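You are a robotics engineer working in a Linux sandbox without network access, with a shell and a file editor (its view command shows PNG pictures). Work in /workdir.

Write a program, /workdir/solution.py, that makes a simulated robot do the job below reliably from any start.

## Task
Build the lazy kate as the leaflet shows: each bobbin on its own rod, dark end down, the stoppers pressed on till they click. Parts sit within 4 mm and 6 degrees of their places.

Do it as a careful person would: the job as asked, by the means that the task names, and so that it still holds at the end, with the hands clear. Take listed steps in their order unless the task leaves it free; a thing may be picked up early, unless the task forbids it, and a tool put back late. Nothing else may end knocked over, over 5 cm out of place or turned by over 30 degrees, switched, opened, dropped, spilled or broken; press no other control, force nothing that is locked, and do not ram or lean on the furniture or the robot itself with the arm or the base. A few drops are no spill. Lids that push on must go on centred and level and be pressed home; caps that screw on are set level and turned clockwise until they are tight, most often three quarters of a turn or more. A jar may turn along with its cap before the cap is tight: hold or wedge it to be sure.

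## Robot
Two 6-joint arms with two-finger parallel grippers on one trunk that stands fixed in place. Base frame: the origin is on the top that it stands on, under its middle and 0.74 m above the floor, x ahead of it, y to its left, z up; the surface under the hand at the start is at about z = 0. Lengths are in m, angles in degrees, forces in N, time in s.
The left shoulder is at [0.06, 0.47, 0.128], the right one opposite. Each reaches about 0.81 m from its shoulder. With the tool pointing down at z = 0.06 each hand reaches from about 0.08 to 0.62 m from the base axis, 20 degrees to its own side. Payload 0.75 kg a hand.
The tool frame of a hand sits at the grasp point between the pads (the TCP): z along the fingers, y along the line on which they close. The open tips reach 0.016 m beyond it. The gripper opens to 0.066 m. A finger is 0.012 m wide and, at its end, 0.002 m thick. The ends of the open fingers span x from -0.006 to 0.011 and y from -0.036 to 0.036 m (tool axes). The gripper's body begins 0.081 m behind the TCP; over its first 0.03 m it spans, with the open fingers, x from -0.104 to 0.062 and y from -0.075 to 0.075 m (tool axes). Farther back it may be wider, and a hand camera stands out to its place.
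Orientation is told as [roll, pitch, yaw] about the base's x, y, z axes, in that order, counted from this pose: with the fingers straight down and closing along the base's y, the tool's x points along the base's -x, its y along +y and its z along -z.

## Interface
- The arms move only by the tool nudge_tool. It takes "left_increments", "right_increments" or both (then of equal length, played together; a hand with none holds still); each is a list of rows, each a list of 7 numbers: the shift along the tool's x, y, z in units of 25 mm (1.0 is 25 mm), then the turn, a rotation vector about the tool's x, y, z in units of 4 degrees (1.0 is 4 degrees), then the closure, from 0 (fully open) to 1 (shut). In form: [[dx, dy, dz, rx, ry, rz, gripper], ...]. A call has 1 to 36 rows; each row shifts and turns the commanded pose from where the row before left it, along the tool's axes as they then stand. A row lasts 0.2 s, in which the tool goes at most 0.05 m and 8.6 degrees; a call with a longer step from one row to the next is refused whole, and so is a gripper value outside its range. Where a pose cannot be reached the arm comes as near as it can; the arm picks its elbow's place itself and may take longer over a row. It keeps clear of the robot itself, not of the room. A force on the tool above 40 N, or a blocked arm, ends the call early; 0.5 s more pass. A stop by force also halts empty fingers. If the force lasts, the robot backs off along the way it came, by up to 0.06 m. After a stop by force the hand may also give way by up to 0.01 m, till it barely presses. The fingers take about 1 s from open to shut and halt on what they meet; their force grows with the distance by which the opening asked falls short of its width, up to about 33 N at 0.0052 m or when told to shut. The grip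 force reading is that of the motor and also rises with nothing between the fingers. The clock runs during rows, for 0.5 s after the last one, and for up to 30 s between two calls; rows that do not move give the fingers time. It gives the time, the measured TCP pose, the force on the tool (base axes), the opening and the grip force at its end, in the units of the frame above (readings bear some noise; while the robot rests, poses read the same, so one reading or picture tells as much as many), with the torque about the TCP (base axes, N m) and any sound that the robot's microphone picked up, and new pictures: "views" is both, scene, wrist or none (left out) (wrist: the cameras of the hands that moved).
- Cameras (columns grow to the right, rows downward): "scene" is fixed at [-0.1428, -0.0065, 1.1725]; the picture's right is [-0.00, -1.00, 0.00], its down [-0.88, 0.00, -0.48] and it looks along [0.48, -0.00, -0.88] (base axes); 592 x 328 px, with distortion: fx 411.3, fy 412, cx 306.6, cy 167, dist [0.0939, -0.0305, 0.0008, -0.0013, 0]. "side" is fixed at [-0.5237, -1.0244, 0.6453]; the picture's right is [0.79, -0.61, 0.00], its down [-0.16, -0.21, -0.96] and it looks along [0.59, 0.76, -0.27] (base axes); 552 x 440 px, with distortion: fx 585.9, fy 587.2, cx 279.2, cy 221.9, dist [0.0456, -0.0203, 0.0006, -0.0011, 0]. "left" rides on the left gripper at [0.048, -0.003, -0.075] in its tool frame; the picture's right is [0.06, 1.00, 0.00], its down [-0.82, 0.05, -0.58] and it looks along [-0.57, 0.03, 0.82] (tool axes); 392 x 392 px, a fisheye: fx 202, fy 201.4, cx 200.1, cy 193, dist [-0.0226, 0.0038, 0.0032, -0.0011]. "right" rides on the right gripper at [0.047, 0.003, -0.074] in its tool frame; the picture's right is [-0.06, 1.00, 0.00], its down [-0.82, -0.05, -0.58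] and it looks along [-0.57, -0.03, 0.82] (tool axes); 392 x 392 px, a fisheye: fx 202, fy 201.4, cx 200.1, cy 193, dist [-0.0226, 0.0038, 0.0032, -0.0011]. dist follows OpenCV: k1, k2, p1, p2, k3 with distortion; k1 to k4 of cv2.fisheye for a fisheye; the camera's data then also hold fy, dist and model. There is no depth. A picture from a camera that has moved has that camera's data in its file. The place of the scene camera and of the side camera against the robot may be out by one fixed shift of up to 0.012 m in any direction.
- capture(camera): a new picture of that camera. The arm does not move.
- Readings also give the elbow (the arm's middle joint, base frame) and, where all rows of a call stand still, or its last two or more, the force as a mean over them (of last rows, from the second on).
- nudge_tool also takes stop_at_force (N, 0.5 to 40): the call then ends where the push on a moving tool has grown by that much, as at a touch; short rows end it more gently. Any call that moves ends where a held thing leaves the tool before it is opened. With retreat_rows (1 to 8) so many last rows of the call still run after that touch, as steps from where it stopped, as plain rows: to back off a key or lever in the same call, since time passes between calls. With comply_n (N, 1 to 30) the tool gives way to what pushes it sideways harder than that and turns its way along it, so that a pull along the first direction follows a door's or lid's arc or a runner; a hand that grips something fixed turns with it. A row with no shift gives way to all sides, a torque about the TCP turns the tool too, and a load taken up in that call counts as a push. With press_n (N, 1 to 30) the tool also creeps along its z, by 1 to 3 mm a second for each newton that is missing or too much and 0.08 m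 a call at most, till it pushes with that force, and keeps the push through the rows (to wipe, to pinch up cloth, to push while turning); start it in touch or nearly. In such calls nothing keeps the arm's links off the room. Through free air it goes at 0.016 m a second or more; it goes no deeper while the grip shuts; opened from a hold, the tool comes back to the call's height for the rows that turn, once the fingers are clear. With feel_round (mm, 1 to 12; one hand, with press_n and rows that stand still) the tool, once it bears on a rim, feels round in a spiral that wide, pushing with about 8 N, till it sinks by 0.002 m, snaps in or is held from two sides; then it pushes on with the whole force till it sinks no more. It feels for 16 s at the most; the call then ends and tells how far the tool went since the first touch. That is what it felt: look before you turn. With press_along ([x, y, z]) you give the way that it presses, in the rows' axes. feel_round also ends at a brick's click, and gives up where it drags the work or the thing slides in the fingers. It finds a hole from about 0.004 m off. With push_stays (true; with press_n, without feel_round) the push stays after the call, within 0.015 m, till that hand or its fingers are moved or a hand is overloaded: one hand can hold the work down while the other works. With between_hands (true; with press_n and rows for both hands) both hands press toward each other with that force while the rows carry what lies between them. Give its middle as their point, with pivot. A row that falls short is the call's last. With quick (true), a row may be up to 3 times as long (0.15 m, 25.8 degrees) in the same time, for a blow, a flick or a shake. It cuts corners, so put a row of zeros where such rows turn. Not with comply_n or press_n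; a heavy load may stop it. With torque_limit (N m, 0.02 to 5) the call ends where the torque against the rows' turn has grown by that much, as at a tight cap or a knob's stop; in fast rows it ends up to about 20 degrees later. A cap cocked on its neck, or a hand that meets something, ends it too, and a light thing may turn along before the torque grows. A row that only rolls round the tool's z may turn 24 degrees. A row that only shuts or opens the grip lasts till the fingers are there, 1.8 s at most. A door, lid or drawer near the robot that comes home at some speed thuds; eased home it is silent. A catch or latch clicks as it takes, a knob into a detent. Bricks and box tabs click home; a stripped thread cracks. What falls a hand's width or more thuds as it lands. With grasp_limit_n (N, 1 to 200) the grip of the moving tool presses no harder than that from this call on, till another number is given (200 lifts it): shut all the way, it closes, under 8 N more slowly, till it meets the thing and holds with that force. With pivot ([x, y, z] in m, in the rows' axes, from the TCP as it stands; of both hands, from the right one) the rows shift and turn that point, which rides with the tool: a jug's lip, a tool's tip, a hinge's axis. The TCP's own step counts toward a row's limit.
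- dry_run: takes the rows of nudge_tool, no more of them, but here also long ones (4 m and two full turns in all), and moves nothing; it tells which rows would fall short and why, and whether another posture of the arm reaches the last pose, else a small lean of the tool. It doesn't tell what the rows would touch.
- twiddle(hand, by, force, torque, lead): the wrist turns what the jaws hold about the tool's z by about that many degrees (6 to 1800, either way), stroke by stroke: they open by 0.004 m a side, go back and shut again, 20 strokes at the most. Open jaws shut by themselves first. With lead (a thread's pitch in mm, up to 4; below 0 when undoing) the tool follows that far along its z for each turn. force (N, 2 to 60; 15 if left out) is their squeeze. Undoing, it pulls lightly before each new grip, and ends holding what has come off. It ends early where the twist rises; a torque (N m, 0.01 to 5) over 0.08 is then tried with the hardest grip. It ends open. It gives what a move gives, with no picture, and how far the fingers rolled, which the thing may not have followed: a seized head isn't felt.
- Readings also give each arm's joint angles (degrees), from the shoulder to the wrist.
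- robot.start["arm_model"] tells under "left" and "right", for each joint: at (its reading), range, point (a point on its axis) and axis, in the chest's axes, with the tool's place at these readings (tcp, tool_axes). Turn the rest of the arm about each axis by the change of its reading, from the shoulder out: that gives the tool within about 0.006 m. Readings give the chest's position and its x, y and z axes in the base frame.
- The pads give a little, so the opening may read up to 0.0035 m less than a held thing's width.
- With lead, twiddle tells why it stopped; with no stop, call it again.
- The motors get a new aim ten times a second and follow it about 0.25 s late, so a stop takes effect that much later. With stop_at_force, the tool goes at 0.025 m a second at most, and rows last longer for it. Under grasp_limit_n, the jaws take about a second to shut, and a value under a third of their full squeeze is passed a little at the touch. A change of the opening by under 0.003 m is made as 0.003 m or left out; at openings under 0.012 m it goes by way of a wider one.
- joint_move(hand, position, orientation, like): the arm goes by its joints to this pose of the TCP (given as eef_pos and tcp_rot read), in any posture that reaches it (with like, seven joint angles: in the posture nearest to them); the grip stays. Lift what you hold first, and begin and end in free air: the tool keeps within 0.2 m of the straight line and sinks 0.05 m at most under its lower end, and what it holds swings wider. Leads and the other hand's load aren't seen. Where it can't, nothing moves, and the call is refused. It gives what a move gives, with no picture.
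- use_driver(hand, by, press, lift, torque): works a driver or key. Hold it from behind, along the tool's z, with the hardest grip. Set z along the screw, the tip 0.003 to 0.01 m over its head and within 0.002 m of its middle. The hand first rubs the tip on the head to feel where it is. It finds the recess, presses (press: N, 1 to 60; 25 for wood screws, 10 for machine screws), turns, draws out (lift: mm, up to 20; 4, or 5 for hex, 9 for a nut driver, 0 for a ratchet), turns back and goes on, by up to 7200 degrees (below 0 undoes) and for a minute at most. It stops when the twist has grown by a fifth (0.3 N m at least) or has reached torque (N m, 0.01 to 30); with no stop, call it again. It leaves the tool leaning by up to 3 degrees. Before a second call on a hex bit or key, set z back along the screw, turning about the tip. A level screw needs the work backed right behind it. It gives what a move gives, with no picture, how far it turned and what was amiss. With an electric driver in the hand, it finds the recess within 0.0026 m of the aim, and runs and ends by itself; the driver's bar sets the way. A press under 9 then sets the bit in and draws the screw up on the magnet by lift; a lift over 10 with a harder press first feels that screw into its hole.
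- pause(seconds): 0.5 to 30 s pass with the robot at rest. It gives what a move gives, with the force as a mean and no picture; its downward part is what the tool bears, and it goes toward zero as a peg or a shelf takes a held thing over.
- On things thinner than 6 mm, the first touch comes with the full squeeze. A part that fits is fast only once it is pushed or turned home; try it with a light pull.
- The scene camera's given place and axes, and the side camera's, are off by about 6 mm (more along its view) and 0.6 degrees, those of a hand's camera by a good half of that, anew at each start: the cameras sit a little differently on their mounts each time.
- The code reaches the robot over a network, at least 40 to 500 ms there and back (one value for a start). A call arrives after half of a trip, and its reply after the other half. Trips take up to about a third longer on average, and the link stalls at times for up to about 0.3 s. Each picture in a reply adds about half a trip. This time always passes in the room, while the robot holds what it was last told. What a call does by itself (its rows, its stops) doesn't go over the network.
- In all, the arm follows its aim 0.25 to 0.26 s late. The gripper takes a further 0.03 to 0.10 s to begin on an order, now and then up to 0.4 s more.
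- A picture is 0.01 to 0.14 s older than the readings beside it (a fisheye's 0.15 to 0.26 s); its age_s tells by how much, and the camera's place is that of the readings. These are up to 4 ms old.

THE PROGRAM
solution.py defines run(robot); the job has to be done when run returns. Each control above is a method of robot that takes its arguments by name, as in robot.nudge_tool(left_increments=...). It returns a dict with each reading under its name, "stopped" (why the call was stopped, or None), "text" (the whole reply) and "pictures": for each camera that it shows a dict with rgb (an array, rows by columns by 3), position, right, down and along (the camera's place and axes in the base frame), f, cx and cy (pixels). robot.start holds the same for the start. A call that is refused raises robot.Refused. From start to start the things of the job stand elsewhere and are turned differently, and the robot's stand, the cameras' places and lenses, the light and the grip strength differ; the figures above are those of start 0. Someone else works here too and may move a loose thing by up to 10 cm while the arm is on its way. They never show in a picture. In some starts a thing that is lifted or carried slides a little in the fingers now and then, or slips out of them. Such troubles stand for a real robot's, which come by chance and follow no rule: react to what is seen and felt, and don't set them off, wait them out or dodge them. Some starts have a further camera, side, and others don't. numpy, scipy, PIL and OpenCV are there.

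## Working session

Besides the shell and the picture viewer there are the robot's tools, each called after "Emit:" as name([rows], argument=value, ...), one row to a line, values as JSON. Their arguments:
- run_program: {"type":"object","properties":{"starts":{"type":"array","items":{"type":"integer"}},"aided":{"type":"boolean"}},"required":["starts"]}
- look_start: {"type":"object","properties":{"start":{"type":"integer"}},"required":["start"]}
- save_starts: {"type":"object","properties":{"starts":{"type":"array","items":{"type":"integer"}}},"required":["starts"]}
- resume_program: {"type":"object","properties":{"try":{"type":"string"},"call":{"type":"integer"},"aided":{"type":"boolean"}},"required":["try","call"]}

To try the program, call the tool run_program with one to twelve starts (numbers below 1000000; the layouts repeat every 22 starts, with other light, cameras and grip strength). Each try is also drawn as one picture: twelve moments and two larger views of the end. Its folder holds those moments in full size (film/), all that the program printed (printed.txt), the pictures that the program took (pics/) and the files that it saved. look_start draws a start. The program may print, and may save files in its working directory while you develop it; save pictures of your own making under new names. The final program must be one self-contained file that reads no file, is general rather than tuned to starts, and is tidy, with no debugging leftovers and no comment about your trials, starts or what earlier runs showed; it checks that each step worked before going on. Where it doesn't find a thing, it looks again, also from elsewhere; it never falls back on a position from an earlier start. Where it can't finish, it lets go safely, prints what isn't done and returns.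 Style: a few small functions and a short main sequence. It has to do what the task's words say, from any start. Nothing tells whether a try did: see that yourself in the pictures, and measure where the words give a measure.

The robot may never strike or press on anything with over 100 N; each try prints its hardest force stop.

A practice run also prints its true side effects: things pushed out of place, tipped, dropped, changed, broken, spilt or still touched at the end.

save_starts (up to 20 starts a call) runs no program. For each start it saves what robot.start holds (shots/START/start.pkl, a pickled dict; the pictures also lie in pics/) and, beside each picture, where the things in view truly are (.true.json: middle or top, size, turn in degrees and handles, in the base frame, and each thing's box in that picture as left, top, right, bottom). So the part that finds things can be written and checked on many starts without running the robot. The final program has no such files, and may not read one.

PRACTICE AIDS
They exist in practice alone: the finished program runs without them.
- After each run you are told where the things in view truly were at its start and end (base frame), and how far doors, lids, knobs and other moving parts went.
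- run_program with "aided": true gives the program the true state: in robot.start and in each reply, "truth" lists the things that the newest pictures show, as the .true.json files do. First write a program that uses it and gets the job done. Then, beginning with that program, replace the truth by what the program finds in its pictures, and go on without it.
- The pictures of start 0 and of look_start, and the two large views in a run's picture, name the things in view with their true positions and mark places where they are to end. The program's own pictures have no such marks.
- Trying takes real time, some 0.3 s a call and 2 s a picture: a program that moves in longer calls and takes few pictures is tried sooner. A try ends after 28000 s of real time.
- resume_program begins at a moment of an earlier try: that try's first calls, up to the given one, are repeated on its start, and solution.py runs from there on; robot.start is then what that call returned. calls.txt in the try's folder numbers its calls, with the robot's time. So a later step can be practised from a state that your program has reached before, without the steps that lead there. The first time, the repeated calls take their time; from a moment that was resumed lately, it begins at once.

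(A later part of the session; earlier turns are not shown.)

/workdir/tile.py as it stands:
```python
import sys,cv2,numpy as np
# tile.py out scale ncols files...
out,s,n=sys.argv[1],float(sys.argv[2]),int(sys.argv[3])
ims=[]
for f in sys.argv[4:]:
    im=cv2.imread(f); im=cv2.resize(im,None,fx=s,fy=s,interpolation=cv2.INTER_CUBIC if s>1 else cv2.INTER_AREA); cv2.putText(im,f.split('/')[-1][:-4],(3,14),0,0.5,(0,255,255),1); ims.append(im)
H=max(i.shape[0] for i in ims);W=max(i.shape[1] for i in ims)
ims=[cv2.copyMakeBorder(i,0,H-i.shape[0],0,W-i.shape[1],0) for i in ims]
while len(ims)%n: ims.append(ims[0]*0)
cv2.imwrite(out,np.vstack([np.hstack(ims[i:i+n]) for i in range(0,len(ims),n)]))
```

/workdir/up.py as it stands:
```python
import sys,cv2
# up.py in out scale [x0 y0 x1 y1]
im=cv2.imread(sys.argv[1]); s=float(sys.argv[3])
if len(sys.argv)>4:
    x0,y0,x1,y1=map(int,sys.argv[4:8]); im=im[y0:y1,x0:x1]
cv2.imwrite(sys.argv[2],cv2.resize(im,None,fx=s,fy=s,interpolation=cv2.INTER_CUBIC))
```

View /workdir/v/a.png

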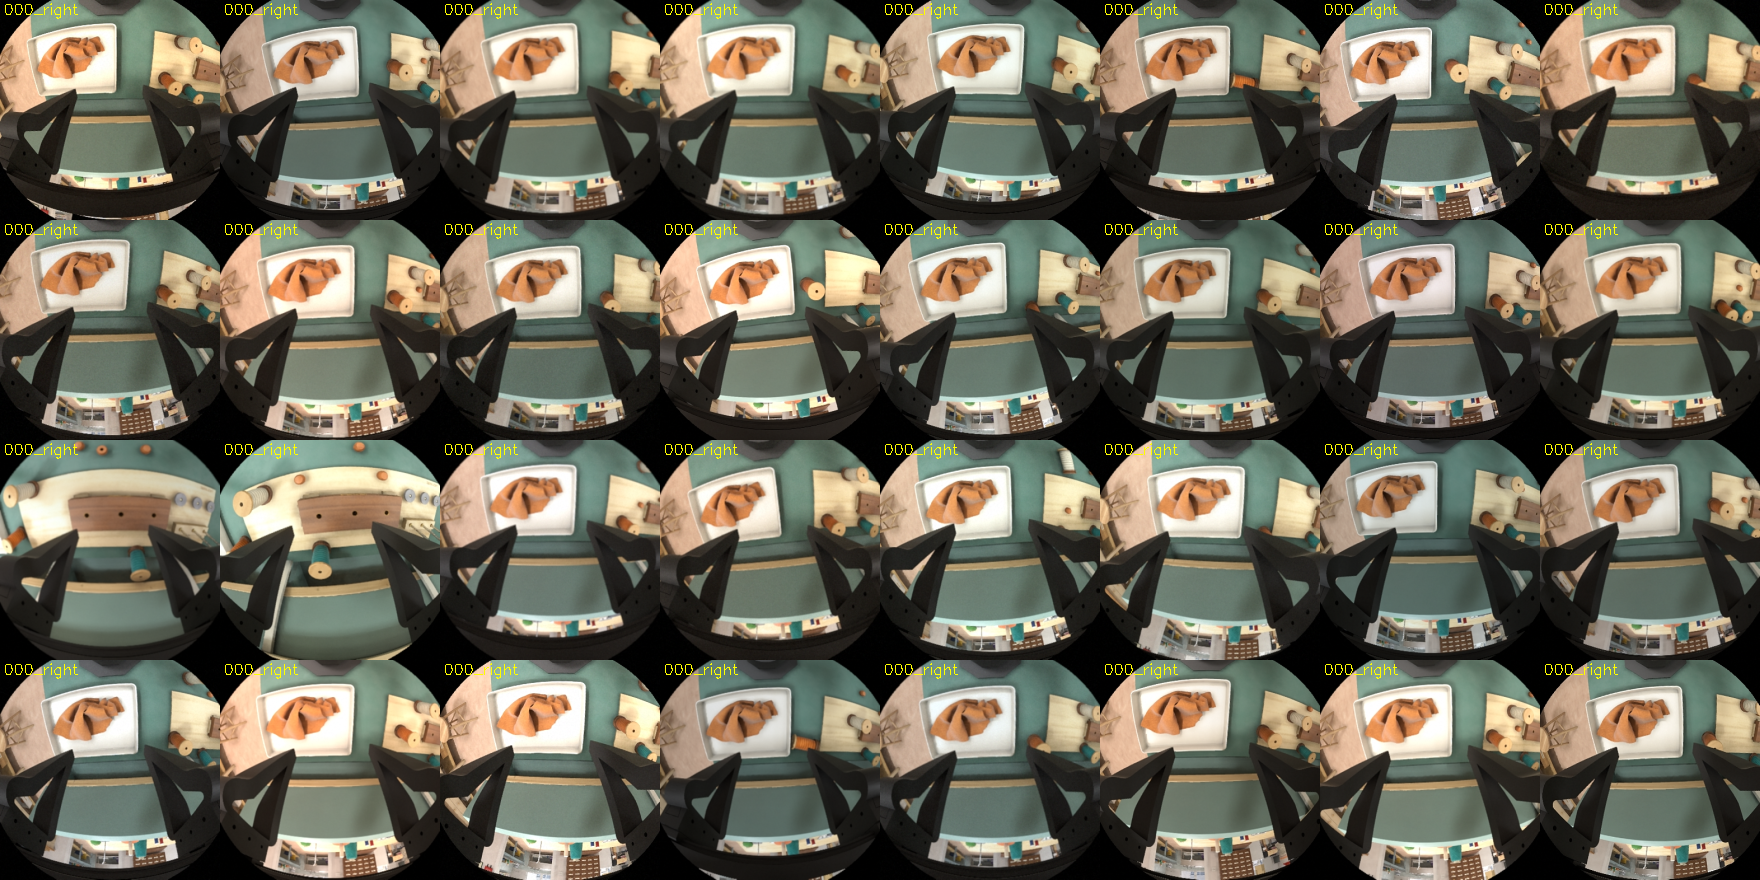

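View /workdir/v/b.png

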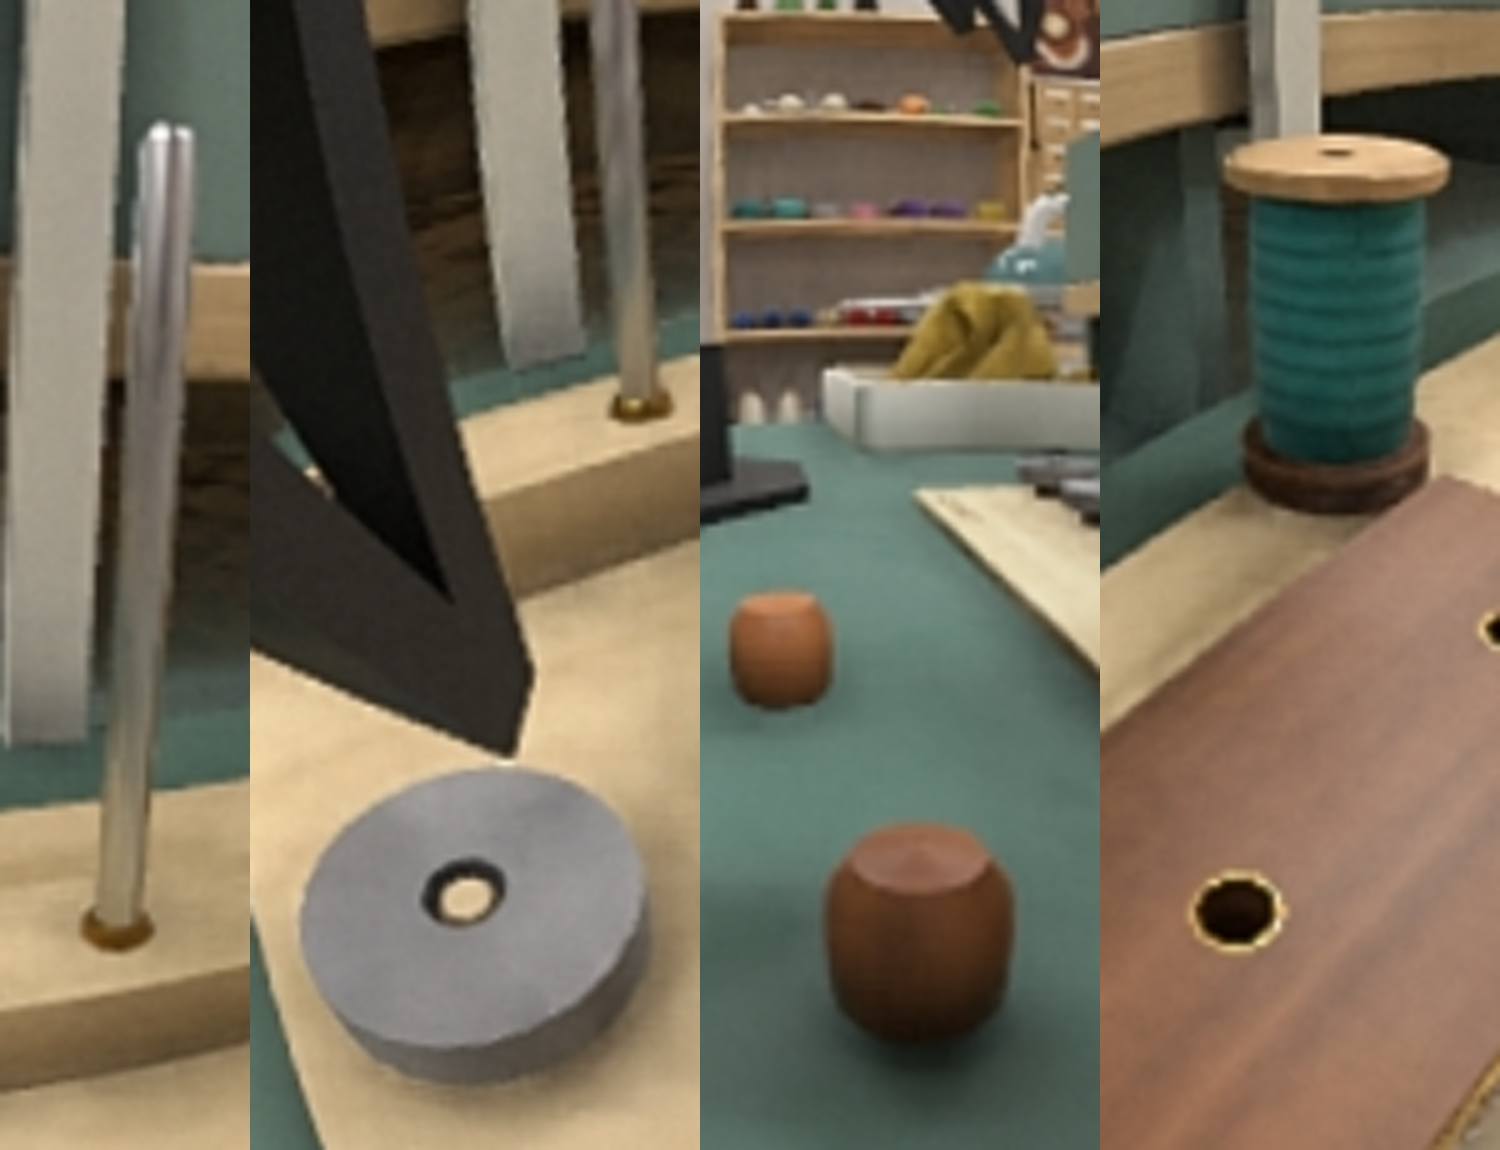

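```bash
mkdir -p /workdir/dev; cd /workdir; cat > dev/geo.py <<'E'
import numpy as np, cv2
from scipy.spatial.transform import Rotation
from scipy import ndimage, optimize
def unit(v): v=np.asarray(v,float); return v/np.maximum(np.linalg.norm(v,axis=-1,keepdims=True),1e-12)
def frame(R=np.eye(3),p=(0,0,0)):
    T=np.eye(4); T[:3,:3]=R; T[:3,3]=p; return T
def apply(T,P): return np.asarray(P)@T[:3,:3].T+T[:3,3]
inv=np.linalg.inv
def turn(v): return Rotation.from_rotvec(v).as_matrix()
def twist(x): return frame(turn(x[3:6]),x[:3])
def untwist(T): return np.r_[T[:3,3],Rotation.from_matrix(T[:3,:3]).as_rotvec()]
DOWN=np.diag([-1.,1,-1])
def pose(p,rpy): return frame(Rotation.from_euler('xyz',rpy,degrees=True).as_matrix()@DOWN,p)
def read(r,h): return pose(r[h+'_eef_pos'],r[h+'_tcp_rot'])
class View:
    def __init__(s,pic):
        s.rgb=pic['rgb']; s.f=np.array([pic['f'],pic.get('fy',pic['f'])]); s.c=np.array([pic['cx'],pic['cy']]); s.k=np.array(pic['dist']); s.fish=pic['model']=='fisheye'
        u,_,v=np.linalg.svd(np.array([pic['right'],pic['down'],pic['along']]).T)
        s.T=frame(u@v,pic['position']); s.told=s.T.copy()
    def project(s,P,T=None):
        T=s.T if T is None else T
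        Q=(np.asarray(P)-T[:3,3])@T[:3,:3]; k=s.k
        if s.fish:
            r=np.hypot(Q[...,0],Q[...,1])+1e-12; t=np.arctan2(r,Q[...,2]); t2=np.minimum(t*t,1.7)
            return Q[...,:2]*(t*(1+t2*(k[0]+t2*(k[1]+t2*(k[2]+t2*k[3]))))/r)[...,None]*s.f+s.c
        x,y=np.moveaxis(Q[...,:2]/np.maximum(Q[...,2:],1e-3),-1,0); r2=np.minimum(x*x+y*y,2); g=1+r2*(k[0]+r2*(k[1]+r2*k[4]))
        return np.stack([x*g+2*k[2]*x*y+k[3]*(r2+2*x*x),y*g+k[2]*(r2+2*y*y)+2*k[3]*x*y],-1)*s.f+s.c
    def rays(s,uv):
        uv=np.asarray(uv,float); d=(uv-s.c)/s.f; k=s.k
        if s.fish:
            td=np.linalg.norm(d,axis=-1)+1e-12; t=td.copy()
            for _ in range(5): t2=np.minimum(t*t,1.7); t=td/(1+t2*(k[0]+t2*(k[1]+t2*(k[2]+t2*k[3]))))
            q=np.concatenate([d*(np.sin(t)/td)[...,None],np.cos(t)[...,None]],-1)
        else:
            x=cv2.undistortPoints(d.reshape(-1,1,2),np.eye(3),k).reshape(d.shape); q=unit(np.concatenate([x,np.ones_like(x[...,:1])],-1))
        return q@s.T[:3,:3].T
    def onz(s,uv,z):
        d=s.rays(uv); return s.T[:3,3]+d*((z-s.T[2,3])/d[...,2])[...,None]
def seg(a,b,step=0.004):
    a,b=np.array(a,float),np.array(b,float); n=max(2,int(np.linalg.norm(b-a)/step)); return a+(b-a)*np.linspace(0,1,n)[:,None]
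def rect(c,h,z): 
    q=[(c[0]+i*h[0],c[1]+j*h[1],z) for i,j in [(-1,-1),(1,-1),(1,1),(-1,1)]]
    return np.vstack([seg(q[i],q[(i+1)%4]) for i in range(4)])
def circ(c,r,n=24): a=np.arange(n)*2*np.pi/n; return np.array(c)+r*np.stack([np.cos(a),np.sin(a),0*a],1)
def draw(v,items,s=2):
    im=cv2.resize(v.rgb[...,::-1],None,fx=s,fy=s,interpolation=cv2.INTER_CUBIC)
    for P,col in items:
        for u in (v.project(P) if P.shape[-1]==3 else P): 
            if np.all(np.abs(u)<2000): cv2.circle(im,tuple(int(round(x*16)) for x in (u+0.5)*s-0.5),12,col,-1,cv2.LINE_AA,4)
    return im
def tile(ims,n):
    H=max(i.shape[0] for i in ims);W=max(i.shape[1] for i in ims)
    ims=[cv2.copyMakeBorder(np.ascontiguousarray(i),0,H-i.shape[0],0,W-i.shape[1],0) for i in ims]
    while len(ims)%n: ims.append(ims[0]*0)
    return np.vstack([np.hstack(ims[i:i+n]) for i in range(0,len(ims),n)])
E
cat > dev/t1.py <<'E'
import sys; sys.path.insert(0,'dev')
from geo import *
import pickle
np.set_printoptions(precision=4,suppress=True,linewidth=200)
for s in range(0,8):
    d=pickle.load(open(f'shots/{s}/start.pkl','rb'))
    for h in ['left','right']:
        M=inv(read(d,h))@View(d['pictures'][h]).T; print(s,h,M[:3,3],M[:3,2],M[:3,0],d['pictures'][h]['cx'],d['pictures'][h]['cy'],d['pictures'][h]['dist'])
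L=pickle.load(open('runs/006_start1/log.pkl','rb'))
o=np.array([0.325,0.07,0])
G=np.vstack([rect(o,(.115,.335),.009),rect(o,(.045,.13),.039)]+[circ(o+(0,y,.039),.006) for y in (-.085,0,.085)]+[circ(o+(-.05,y,.025),.02) for y in (.17,.238,.306)]+[seg(o+(.04,y,.031),o+(.04,y,.163)) for y in (.185,.24,.295)])
ims=[]
for t,r in L:
    for h,p in r['pictures'].items():
        v=View(p); ims.append(draw(v,[(G,(0,0,255))],1.3))
        if len(ims)<4: print((inv(read(r,h))@v.T)[:3,3])
cv2.imwrite('v/a.png',tile([ims[i] for i in (0,2,4,7,10,13)],3))
E
python3 dev/t1.py
```

```text
0 left [ 0.0483 -0.003  -0.0744] [-0.5743  0.0348  0.8179] [ 0.0594  0.9982 -0.0007] 200.1 193.0 [-0.0226  0.0038  0.0032 -0.0011]
0 right [ 0.0467  0.003  -0.0729] [-0.5736 -0.0339  0.8184] [-0.0595  0.9982 -0.0003] 200.1 193.0 [-0.0226  0.0038  0.0032 -0.0011]
1 left [ 0.048  -0.0029 -0.0744] [-0.5724  0.0359  0.8192] [ 0.0613  0.9981 -0.0009] 200.1 193.0 [-0.0226  0.0038  0.0032 -0.0011]
1 right [ 0.0474  0.0031 -0.074 ] [-0.5729 -0.0339  0.8189] [-0.0595  0.9982 -0.0003] 200.1 193.0 [-0.0226  0.0038  0.0032 -0.0011]
2 left [ 0.0479 -0.0031 -0.0744] [-0.5744  0.0336  0.8179] [0.0597 0.9982 0.0009] 200.1 193.0 [-0.0226  0.0038  0.0032 -0.0011]
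2 right [ 0.0483  0.0034 -0.0736] [-0.5739 -0.0356  0.8182] [-0.0601  0.9982  0.0013] 200.1 193.0 [-0.0226  0.0038  0.0032 -0.0011]
3 left [ 0.0479 -0.0029 -0.0741] [-0.5746  0.0322  0.8178] [0.0582 0.9983 0.0016] 200.1 193.0 [-0.0226  0.0038  0.0032 -0.0011]
3 right [ 0.0478  0.0037 -0.0737] [-0.5744 -0.0373  0.8177] [-0.0616  0.9981  0.0023] 200.1 193.0 [-0.0226  0.0038  0.0032 -0.0011]
4 left [ 0.048  -0.0029 -0.0743] [-0.5738  0.0342  0.8183] [ 0.0583  0.9983 -0.0009] 200.1 193.0 [-0.0226  0.0038  0.0032 -0.0011]
4 right [ 0.0472  0.0026 -0.0732] [-0.5743 -0.035   0.8179] [-0.061   0.9981 -0.0001] 200.1 193.0 [-0.0226  0.0038  0.0032 -0.0011]
5 left [ 0.0478 -0.0027 -0.0744] [-0.5737  0.0364  0.8182] [ 0.0595  0.9982 -0.0027] 200.1 193.0 [-0.0226  0.0038  0.0032 -0.0011]
5 right [ 0.0485  0.0029 -0.0735] [-0.5741 -0.033   0.8181] [-0.0592  0.9982 -0.0013] 200.1 193.0 [-0.0226  0.0038  0.0032 -0.0011]
6 left [ 0.0485 -0.0029 -0.0741] [-0.5762  0.0344  0.8166] [0.0601 0.9982 0.0004] 200.1 193.0 [-0.0226  0.0038  0.0032 -0.0011]
6 right [ 0.0471  0.0034 -0.0735] [-0.5761 -0.0346  0.8167] [-0.0598  0.9982  0.    ] 200.1 193.0 [-0.0226  0.0038  0.0032 -0.0011]
7 left [ 0.0479 -0.003  -0.0744] [-0.5737  0.0342  0.8184] [0.0601 0.9982 0.0004] 200.1 193.0 [-0.0226  0.0038  0.0032 -0.0011]
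7 right [ 0.0479  0.0032 -0.0738] [-0.5745 -0.0345  0.8178] [-0.0602  0.9982 -0.0002] 200.1 193.0 [-0.0226  0.0038  0.0032 -0.0011]
[ 0.0481 -0.0028 -0.0745]
[ 0.0481 -0.003  -0.0743]
[ 0.0478 -0.003  -0.0747]
```

View /workdir/v/a.png

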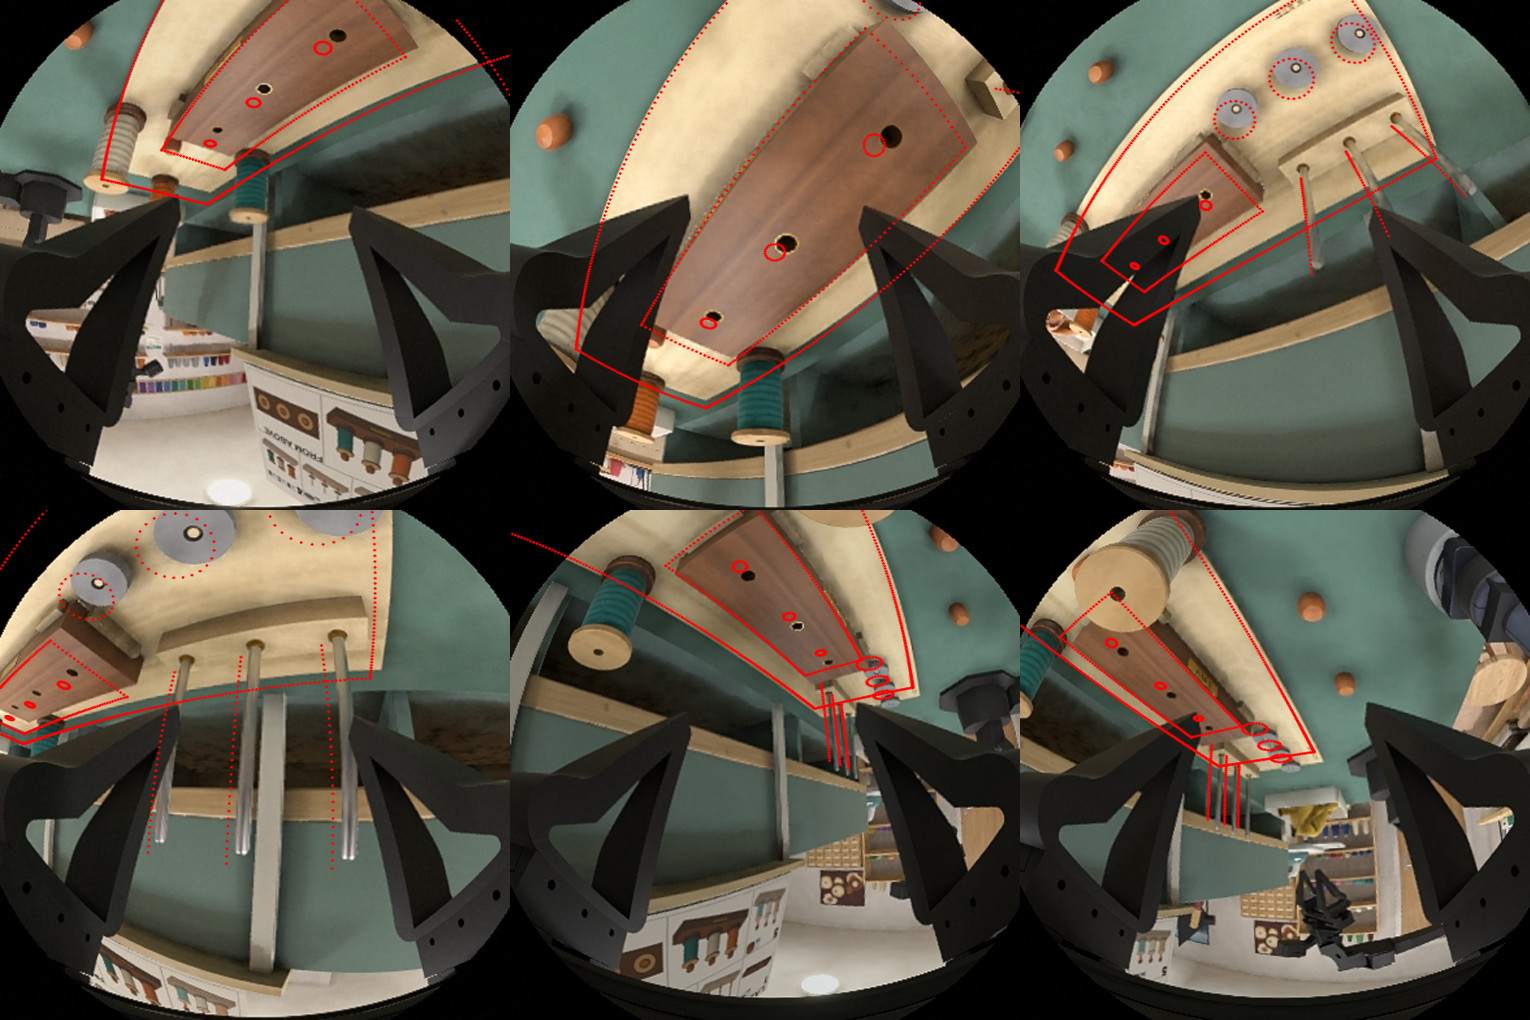

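```bash
cd /workdir
cat > dev/eng.py <<'E'
from geo import *
MM=1e-3
class Shape:
    def __init__(s):
        s.points=np.zeros((0,3)); s.tangents=np.zeros((0,3)); s.skin=np.zeros((0,4)); s.solids=[]
    def edge(s,P,T):
        s.points=np.vstack([s.points,P]); s.tangents=np.vstack([s.tangents,np.broadcast_to(T,P.shape)]); return s
    def line(s,a,b,n):
        a,b=np.array(a)*MM,np.array(b)*MM
        return s.edge(a+(b-a)*((np.arange(n)+.5)/n)[:,None],unit(b-a))
    def ring(s,r,z,n,x=0,y=0):
        a=(np.arange(n)+.5)*2*np.pi/n; c,d=np.cos(a),np.sin(a)
        return s.edge(np.c_[x+r*c,y+r*d,z+0*a]*MM,np.c_[-d,c,0*a])
    def block(s,x,y,z,step=0):
        lo,hi=np.array([x,y,z],float).T
        s.solids.append(((lo+hi)/2*MM,(hi-lo)/2*MM,False))
        for k in range(3 if step else 0):
            for i in range(4):
                a=lo.copy(); 
                if i&1: a[(k+1)%3]=hi[(k+1)%3]
                if i&2: a[(k+2)%3]=hi[(k+2)%3]
                b=a.copy(); b[k]=hi[k]
                s.line(a,b,max(1,int((hi[k]-lo[k])/step)))
        return s
    def drum(s,r,z0,z1,x=0,y=0):
        s.solids.append((np.array([x,y,(z0+z1)/2])*MM,np.array([r,r,(z1-z0)/2])*MM,True)); return s
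    def wall(s,profile,step):
        for a,b in zip(profile,profile[1:]):
            a,b=np.array(a,float),np.array(b,float); n=max(1,int(np.linalg.norm(b-a)/step)); t=unit(b-a)
            s.skin=np.vstack([s.skin,np.c_[(a+(b-a)*((np.arange(n)+.5)/n)[:,None])*MM,np.tile(t,(n,1))]])
        return s
    def outline(s,eye):
        r,z,dr,dz=s.skin.T
        c=(dz*r-dr*(z-eye[2]))/(dz*np.hypot(eye[0],eye[1])+1e-12); ok=np.abs(c)<.97
        a=np.arctan2(eye[1],eye[0])+np.arccos(c[ok])*[[1],[-1]]
        r,z,dr,dz=s.skin[ok].T
        P=np.stack([r*np.cos(a),r*np.sin(a),z+0*a],-1).reshape(-1,3); T=np.stack([dr*np.cos(a),dr*np.sin(a),dz+0*a],-1).reshape(-1,3)
        return np.vstack([s.points,P]),np.vstack([s.tangents,T])
    def hides(s,eye,P,grow):
        hit=np.zeros(len(P),bool); d=P-eye+1e-12
        for c,h,rnd in s.solids:
            o,h=eye-c,h+grow
            t=np.sort([(-h-o)/d,(h-o)/d],0); t0,t1=t[0].max(1),t[1].min(1)
            if rnd:
                a,b=(d[:,:2]**2).sum(1),d[:,:2]@o[:2]; q=np.sqrt(np.maximum(b*b-a*(o[:2]@o[:2]-h[0]**2),0))
                t0,t1=np.maximum(t0,(-b-q)/a),np.minimum(t1,(-b+q)/a)
            hit|=(t0<np.minimum(t1,1))&(t1>0)
        return hit
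class Body:
    def __init__(s,shape,T,parent=None): s.shape=shape; s.T=T; s.parent=parent
    def world(s): return s.parent.world()@s.T if s.parent else s.T
class Cam(View):
    parent=None
    def __init__(s,pic):
        super().__init__(pic)
        s.lab=cv2.cvtColor(s.rgb.astype(np.float32)/255,cv2.COLOR_RGB2Lab); s.lab=cv2.GaussianBlur(s.lab,(0,0),0.6)
        y,x=np.mgrid[:s.rgb.shape[0],:s.rgb.shape[1]]
        s.open=np.ones(x.shape,np.uint8)
        if s.fish: s.open[np.hypot(x-s.c[0],y-s.c[1])>208]=0
        s.open[:2]=s.open[-2:]=s.open[:,:2]=s.open[:,-2:]=0
    def world(s): return s.T
def look(im,uv,mode=cv2.INTER_LINEAR):
    uv=np.asarray(uv,np.float32); m=uv.reshape(len(uv),-1,2)
    return cv2.remap(im,m,None,mode).reshape(uv.shape[:-1]+im.shape[2:])
def seen_edges(v,b,scene):
    W=b.world(); eye=v.world()[:3,3]
    P,T=b.shape.outline(apply(inv(W),eye)); Q=apply(W,P)
    u=v.project(Q,v.world()); t=v.project(apply(W,P+T*1e-3),v.world())-u
    ok=look(v.open,u,cv2.INTER_NEAREST)>0
    ok&=np.linalg.norm(t,axis=1)>1e-3
    for o in scene:
        I=inv(o.world())
        ok[ok]=~o.shape.hides(apply(I,eye),apply(I,Q[ok]),-4e-4)
    t=unit(t[ok]); return P[ok],u[ok],np.c_[t[:,1],-t[:,0]]
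def peaks(v,u,n,reach):
    s=np.arange(-reach-2,reach+2.1,.5); t=np.c_[-n[:,1],n[:,0]]
    line=u[:,None]+n[:,None]*s[:,None]
    a,b,c=(look(v.lab,line+k*t[:,None]) for k in (-1.5,0,1.5))
    w=np.array([1,1.3,1.3],np.float32)
    across=np.linalg.norm(ndimage.gaussian_filter1d((a+b+c)*w,1.2,axis=1,order=1),axis=2)*2/3
    along=np.linalg.norm((c-a)*w,axis=2)/3
    g=across*look(v.open,line,cv2.INTER_NEAREST)
    l,m,r=across[:,:-2],across[:,1:-1],across[:,2:]
    top=(m>l)&(m>=r)
    at=s[1:-1]+.25*(l-r)/np.minimum(l-2*m+r,-1e-6)
    g=np.maximum(g-along,0)[:,1:-1]*top
    strength=g*g/(g*g+2.5**2)
    best=np.argsort(-g,1)[:,:max(3,int(reach*.6))]
    return np.take_along_axis(at,best,1),np.take_along_axis(strength,best,1)
RNG=np.random.default_rng(0)
def fit(views,bodies,scene,free,reach=(12,3,2),search=True):
    """free: list of (item, L) L 6xk: twist in item's own frame per unit prior sigma"""
    start=[i.T.copy() for i,_ in free]; cuts=np.cumsum([0]+[L.shape[1] for _,L in free]); K=cuts[-1]
    def put(x):
        for (i,L),T,a,b in zip(free,start,cuts,cuts[1:]): i.T=T@twist(L@x[a:b])
    x=np.zeros(K)
    for it,R in enumerate(reach):
        sets=[(v,b)+seen_edges(v,b,scene) for v in views for b in bodies]; sets=[e for e in sets if len(e[2])]
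        if not sets: return None
        def shift(x):
            put(x); return np.concatenate([((v.project(apply(b.world(),P),v.world())-u)*n).sum(1) for v,b,P,u,n in sets])
        J=np.stack([shift(x+e*1e-2)*1e2 for e in np.eye(K)],1)
        found=[peaks(v,u,n,R) for v,b,P,u,n in sets]; at,st=(np.vstack(f) for f in zip(*found))
        gain=0.3
        dx=np.zeros((1,K))
        if it==0 and search: dx=np.vstack([dx,RNG.normal(size=(40,K))])
        for sig in np.geomspace(max(R/4,.8),.6,10 if it==0 else 5):
            res=at-(dx@J.T)[:,:,None]
            p=st*np.exp(-.5*(res/sig)**2); tot=p.sum(2)+.15; w=p.sum(2)/tot*gain/sig**2
            rhs=((p*res).sum(2)/tot*gain/sig**2)@J-(x+dx)
            H=np.einsum('hn,nk,nl->hkl',w,J,J,optimize=True)+np.eye(K)
            dx=dx+np.linalg.solve(H,rhs[...,None])[...,0]
            score=gain*np.log(tot/.15).sum(1)-.5*((x+dx)**2).sum(1)
            keep=np.argsort(-score)[:max(1,len(dx)*3//4)]; dx=dx[keep]; H=H[keep]; p=p[keep]; res=res[keep]
        x=x+dx[0]; put(x)
    near=(st*(np.abs(res[0])<1)).max(1)
    return dict(x=x,cov=inv(H[0]),n=len(near),match=near.mean(),sets=sets,score=score.max(),res=(p[0]*res[0]).sum(1)/(p[0].sum(1)+1e-9),w=p[0].sum(1))
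def board_shape(g):
    s=Shape().block((-115,115),(-335,335),(0,9),8).block((-45,45),(-130,130),(9,39),5)
    for y in (-g['hy'],0,g['hy']): s.ring(g['hr'],39,16,0,y)
    s.block((40-g['hw'],40+g['hw']),(240-g['hl'],240+g['hl']),(9,31),6)
    return s
def pad_shape(): return Shape().ring(20,4,36).ring(20,-4,36).ring(5.5,4,12).wall([(20,-4),(20,4)],3).drum(20,-4,4)
def rod_shape(): return Shape().wall([(4,-50),(4,72)],5).drum(4,-75,75)
def show(v,bodies,scene,s=2,col=(0,0,255)):
    return draw(v,[(seen_edges(v,b,scene)[1],col) for b in bodies],s)
E
cat > dev/t2.py <<'E'
import sys,time; sys.path.insert(0,'dev')
from eng import *
import pickle
np.set_printoptions(precision=1,suppress=True,linewidth=200)
L=pickle.load(open('runs/006_start1/log.pkl','rb'))
o=np.array([0.325,0.07,0])
B=Body(board_shape(dict(hy=85,hr=6.3,hw=15,hl=73)),frame(p=o))
bodies=[B]+[Body(pad_shape(),frame(p=o+(-.05,y,.021))) for y in (.17,.238,.306)]+[Body(rod_shape(),frame(p=o+(.04,y,.088))) for y in (.185,.24,.295)]
ims=[]
for t,r in L[:17]:
    for h,p in r['pictures'].items():
        v=Cam(p); t0=time.time()
        dark=cv2.morphologyEx(((v.lab[...,0]<27)&(np.hypot(v.lab[...,1],v.lab[...,2])<6)).astype(np.uint8),cv2.MORPH_OPEN,np.ones((7,7)))
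        v.open[cv2.dilate(dark,np.ones((7,7)))>0]=0
        f=fit([v],bodies,bodies,[(v,np.diag([.007]*3+[.045]*3))],(30,6,2,2))
        E=untwist(inv(read(r,h))@v.T@inv(v.told)@read(r,h))
        print(h,f['n'],round(f['match'],2),E[:3]*1e3,np.degrees(E[3:]),round(time.time()-t0,2),np.sqrt(np.diag(f['cov']))*([7]*3+[2.6]*3))
        ims.append(show(v,bodies,bodies,1.3))
cv2.imwrite('v/a.png',tile([ims[i] for i in (0,2,4,7,10,13)],3))
E
python3 dev/t2.py
```

```text
left 353 0.74 [ -7.6 -10.6  -1.4] [-0.5 -2.2 -0.2] 0.05 [0.7 0.8 0.4 0.2 0.1 0.1]
left 299 0.74 [ -6.6 -10.2  -0.3] [-0.5 -2.2 -0.3] 0.06 [0.4 0.5 0.3 0.1 0.1 0.1]
left 331 0.7 [-5.5 -8.2  2.3] [-1.  -2.3 -0.8] 0.05 [0.4 0.4 0.2 0.1 0.1 0.1]
left 266 0.67 [-6.5 -9.1 -3.5] [-0.2 -2.2 -0.4] 0.04 [0.9 1.2 0.6 0.2 0.2 0.2]
left 714 0.72 [-4.3 -4.7  1. ] [-0.9 -2.3 -0.7] 0.09 [0.5 0.7 0.3 0.1 0.1 0.1]
left 653 0.72 [-4.5 -5.7 -0.3] [-0.7 -2.4 -0.3] 0.07 [0.3 0.4 0.2 0.1 0.1 0.1]
left 545 0.71 [-4.  -4.6  0.5] [-1.  -2.1 -0.4] 0.07 [0.2 0.2 0.1 0.1 0.1 0.1]
left 643 0.74 [-4.3 -8.2 -2.4] [ 0.8 -2.4 -0.2] 0.09 [0.2 0.3 0.2 0.1 0.1 0. ]
left 785 0.75 [-2.9 -0.6 -0.3] [-1.8 -1.4 -0.9] 0.1 [0.6 1.2 0.4 0.2 0.1 0.1]
right 625 0.61 [ 1.9 -5.8  0.4] [1.7 2.1 1.5] 0.08 [1.2 1.1 0.4 0.1 0.2 0.1]
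right 796 0.65 [ 3.3 -3.4  1.9] [1.3 2.  0.6] 0.1 [0.5 0.8 0.4 0.1 0.1 0.1]
right 636 0.71 [ 4.9 -1.2  3.1] [0.8 2.1 0.4] 0.08 [0.7 0.8 0.7 0.1 0.1 0.1]
right 825 0.64 [ 1.8 -6.3  0.2] [2.  1.9 1.1] 0.1 [0.6 0.9 0.5 0.1 0.1 0.1]
right 847 0.64 [ 4.7 -5.1  0.5] [1.5 2.2 0.8] 0.09 [0.7 1.  0.6 0.1 0.1 0.1]
right 475 0.55 [ 7.5 -4.5  1.7] [0.7 2.3 0.3] 0.06 [0.7 0.9 1.6 0.1 0.2 0.2]
right 832 0.63 [ 3.2 -2.1 -1.1] [1.6 2.5 1.2] 0.09 [0.7 1.  0.6 0.1 0.1 0.1]
right 108 0.76 [-7.  -5.3  0.8] [ 2.3 -1.8  1.4] 0.03 [3.5 2.6 1.1 0.5 0.6 0.5]
```

View /workdir/v/a.png

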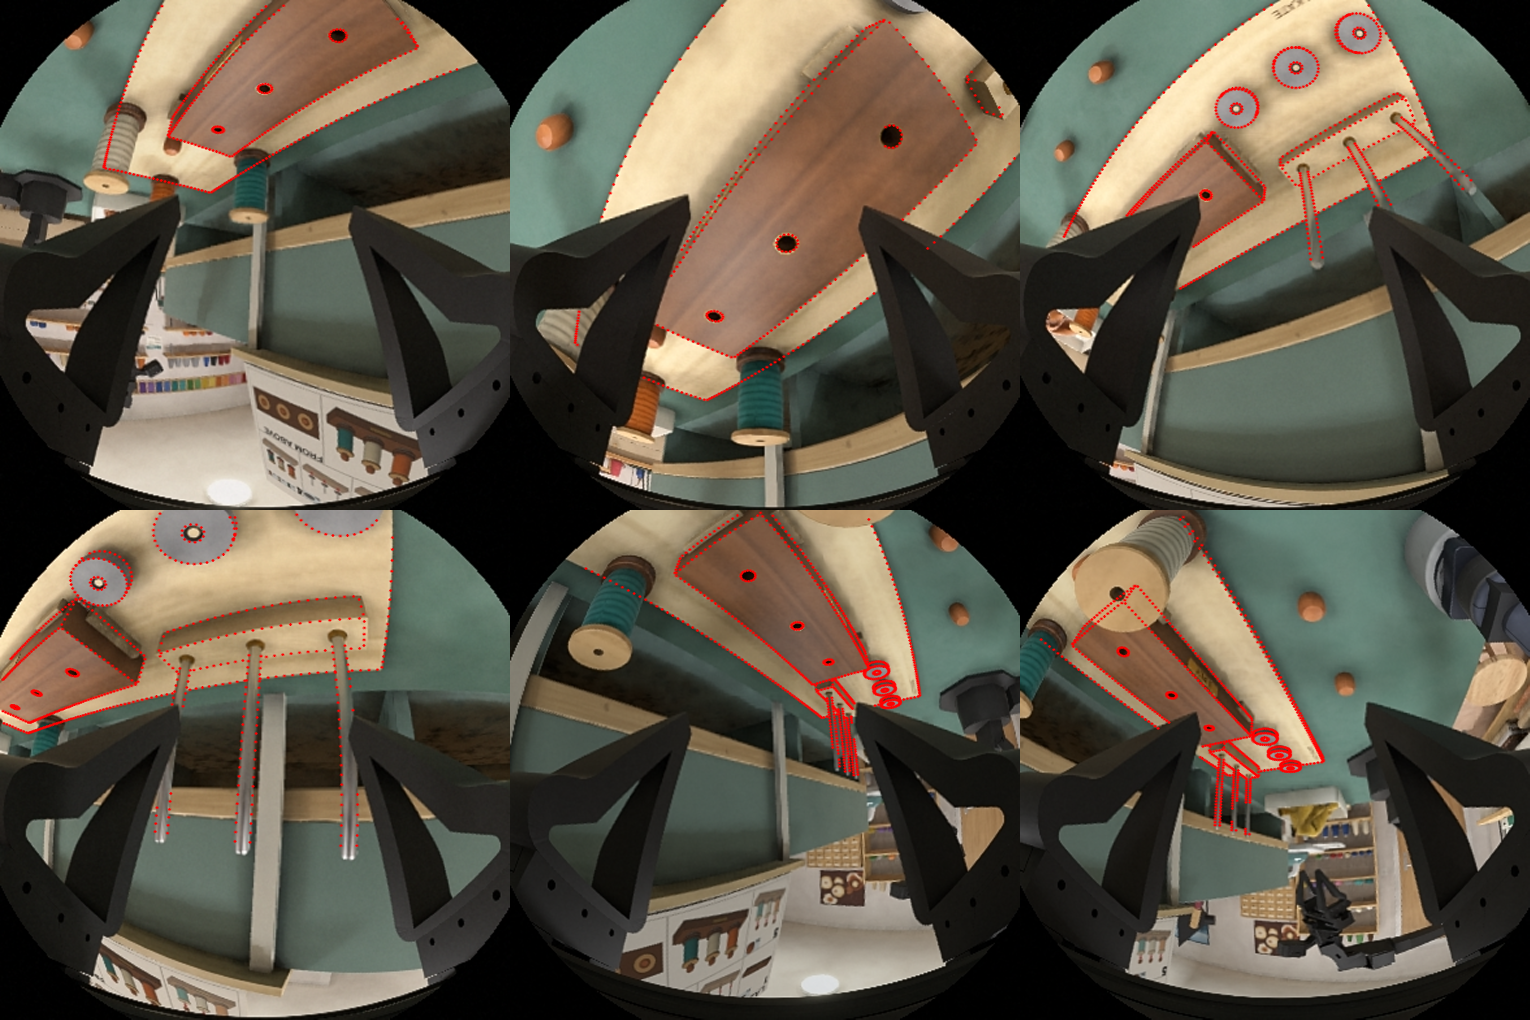

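```bash
cd /workdir; cat > dev/t3.py <<'E'
import sys,time; sys.path.insert(0,'dev')
from eng import *
import pickle
L=pickle.load(open('runs/006_start1/log.pkl','rb'))
# unproject finger picture on the inner-face planes, with a mm grid
out=[]
for t,r in [L[2],L[16]]:
  for h,p in r['pictures'].items():
    v=Cam(p); v.T=inv(read(r,h))@v.T; w=r[h+'_grip_width']
    for sg in (-1,1):
        x,z=np.meshgrid(np.arange(-40,40,.2),np.arange(-85,25,.2))
        P=np.stack([x*MM,0*x+sg*w/2,z*MM],-1)
        im=look(v.rgb,v.project(P))[...,::-1]; im=(255*(im/255.)**.55).astype(np.uint8)
        for k in range(-40,40,10): cv2.line(im,((k+40)*5,0),((k+40)*5,550),(0,0,255) if k==0 else (0,200,200),1)
        for k in range(-80,25,10): cv2.line(im,(0,(k+85)*5),(400,(k+85)*5),(0,0,255) if k==0 else (0,200,200),1)
        out.append(im)
a=tile(out,4)
v=Cam(L[16][1]['pictures']['right']); b=cv2.resize((255*(v.rgb[140:392,:,::-1]/255.)**.55).astype(np.uint8),None,fx=4,fy=4,interpolation=cv2.INTER_CUBIC)
cv2.imwrite('v/a.png',tile([a,b],1)[:550]); cv2.imwrite('v/b.png',b)
E
python3 dev/t3.py
```

```text
(no output)
```

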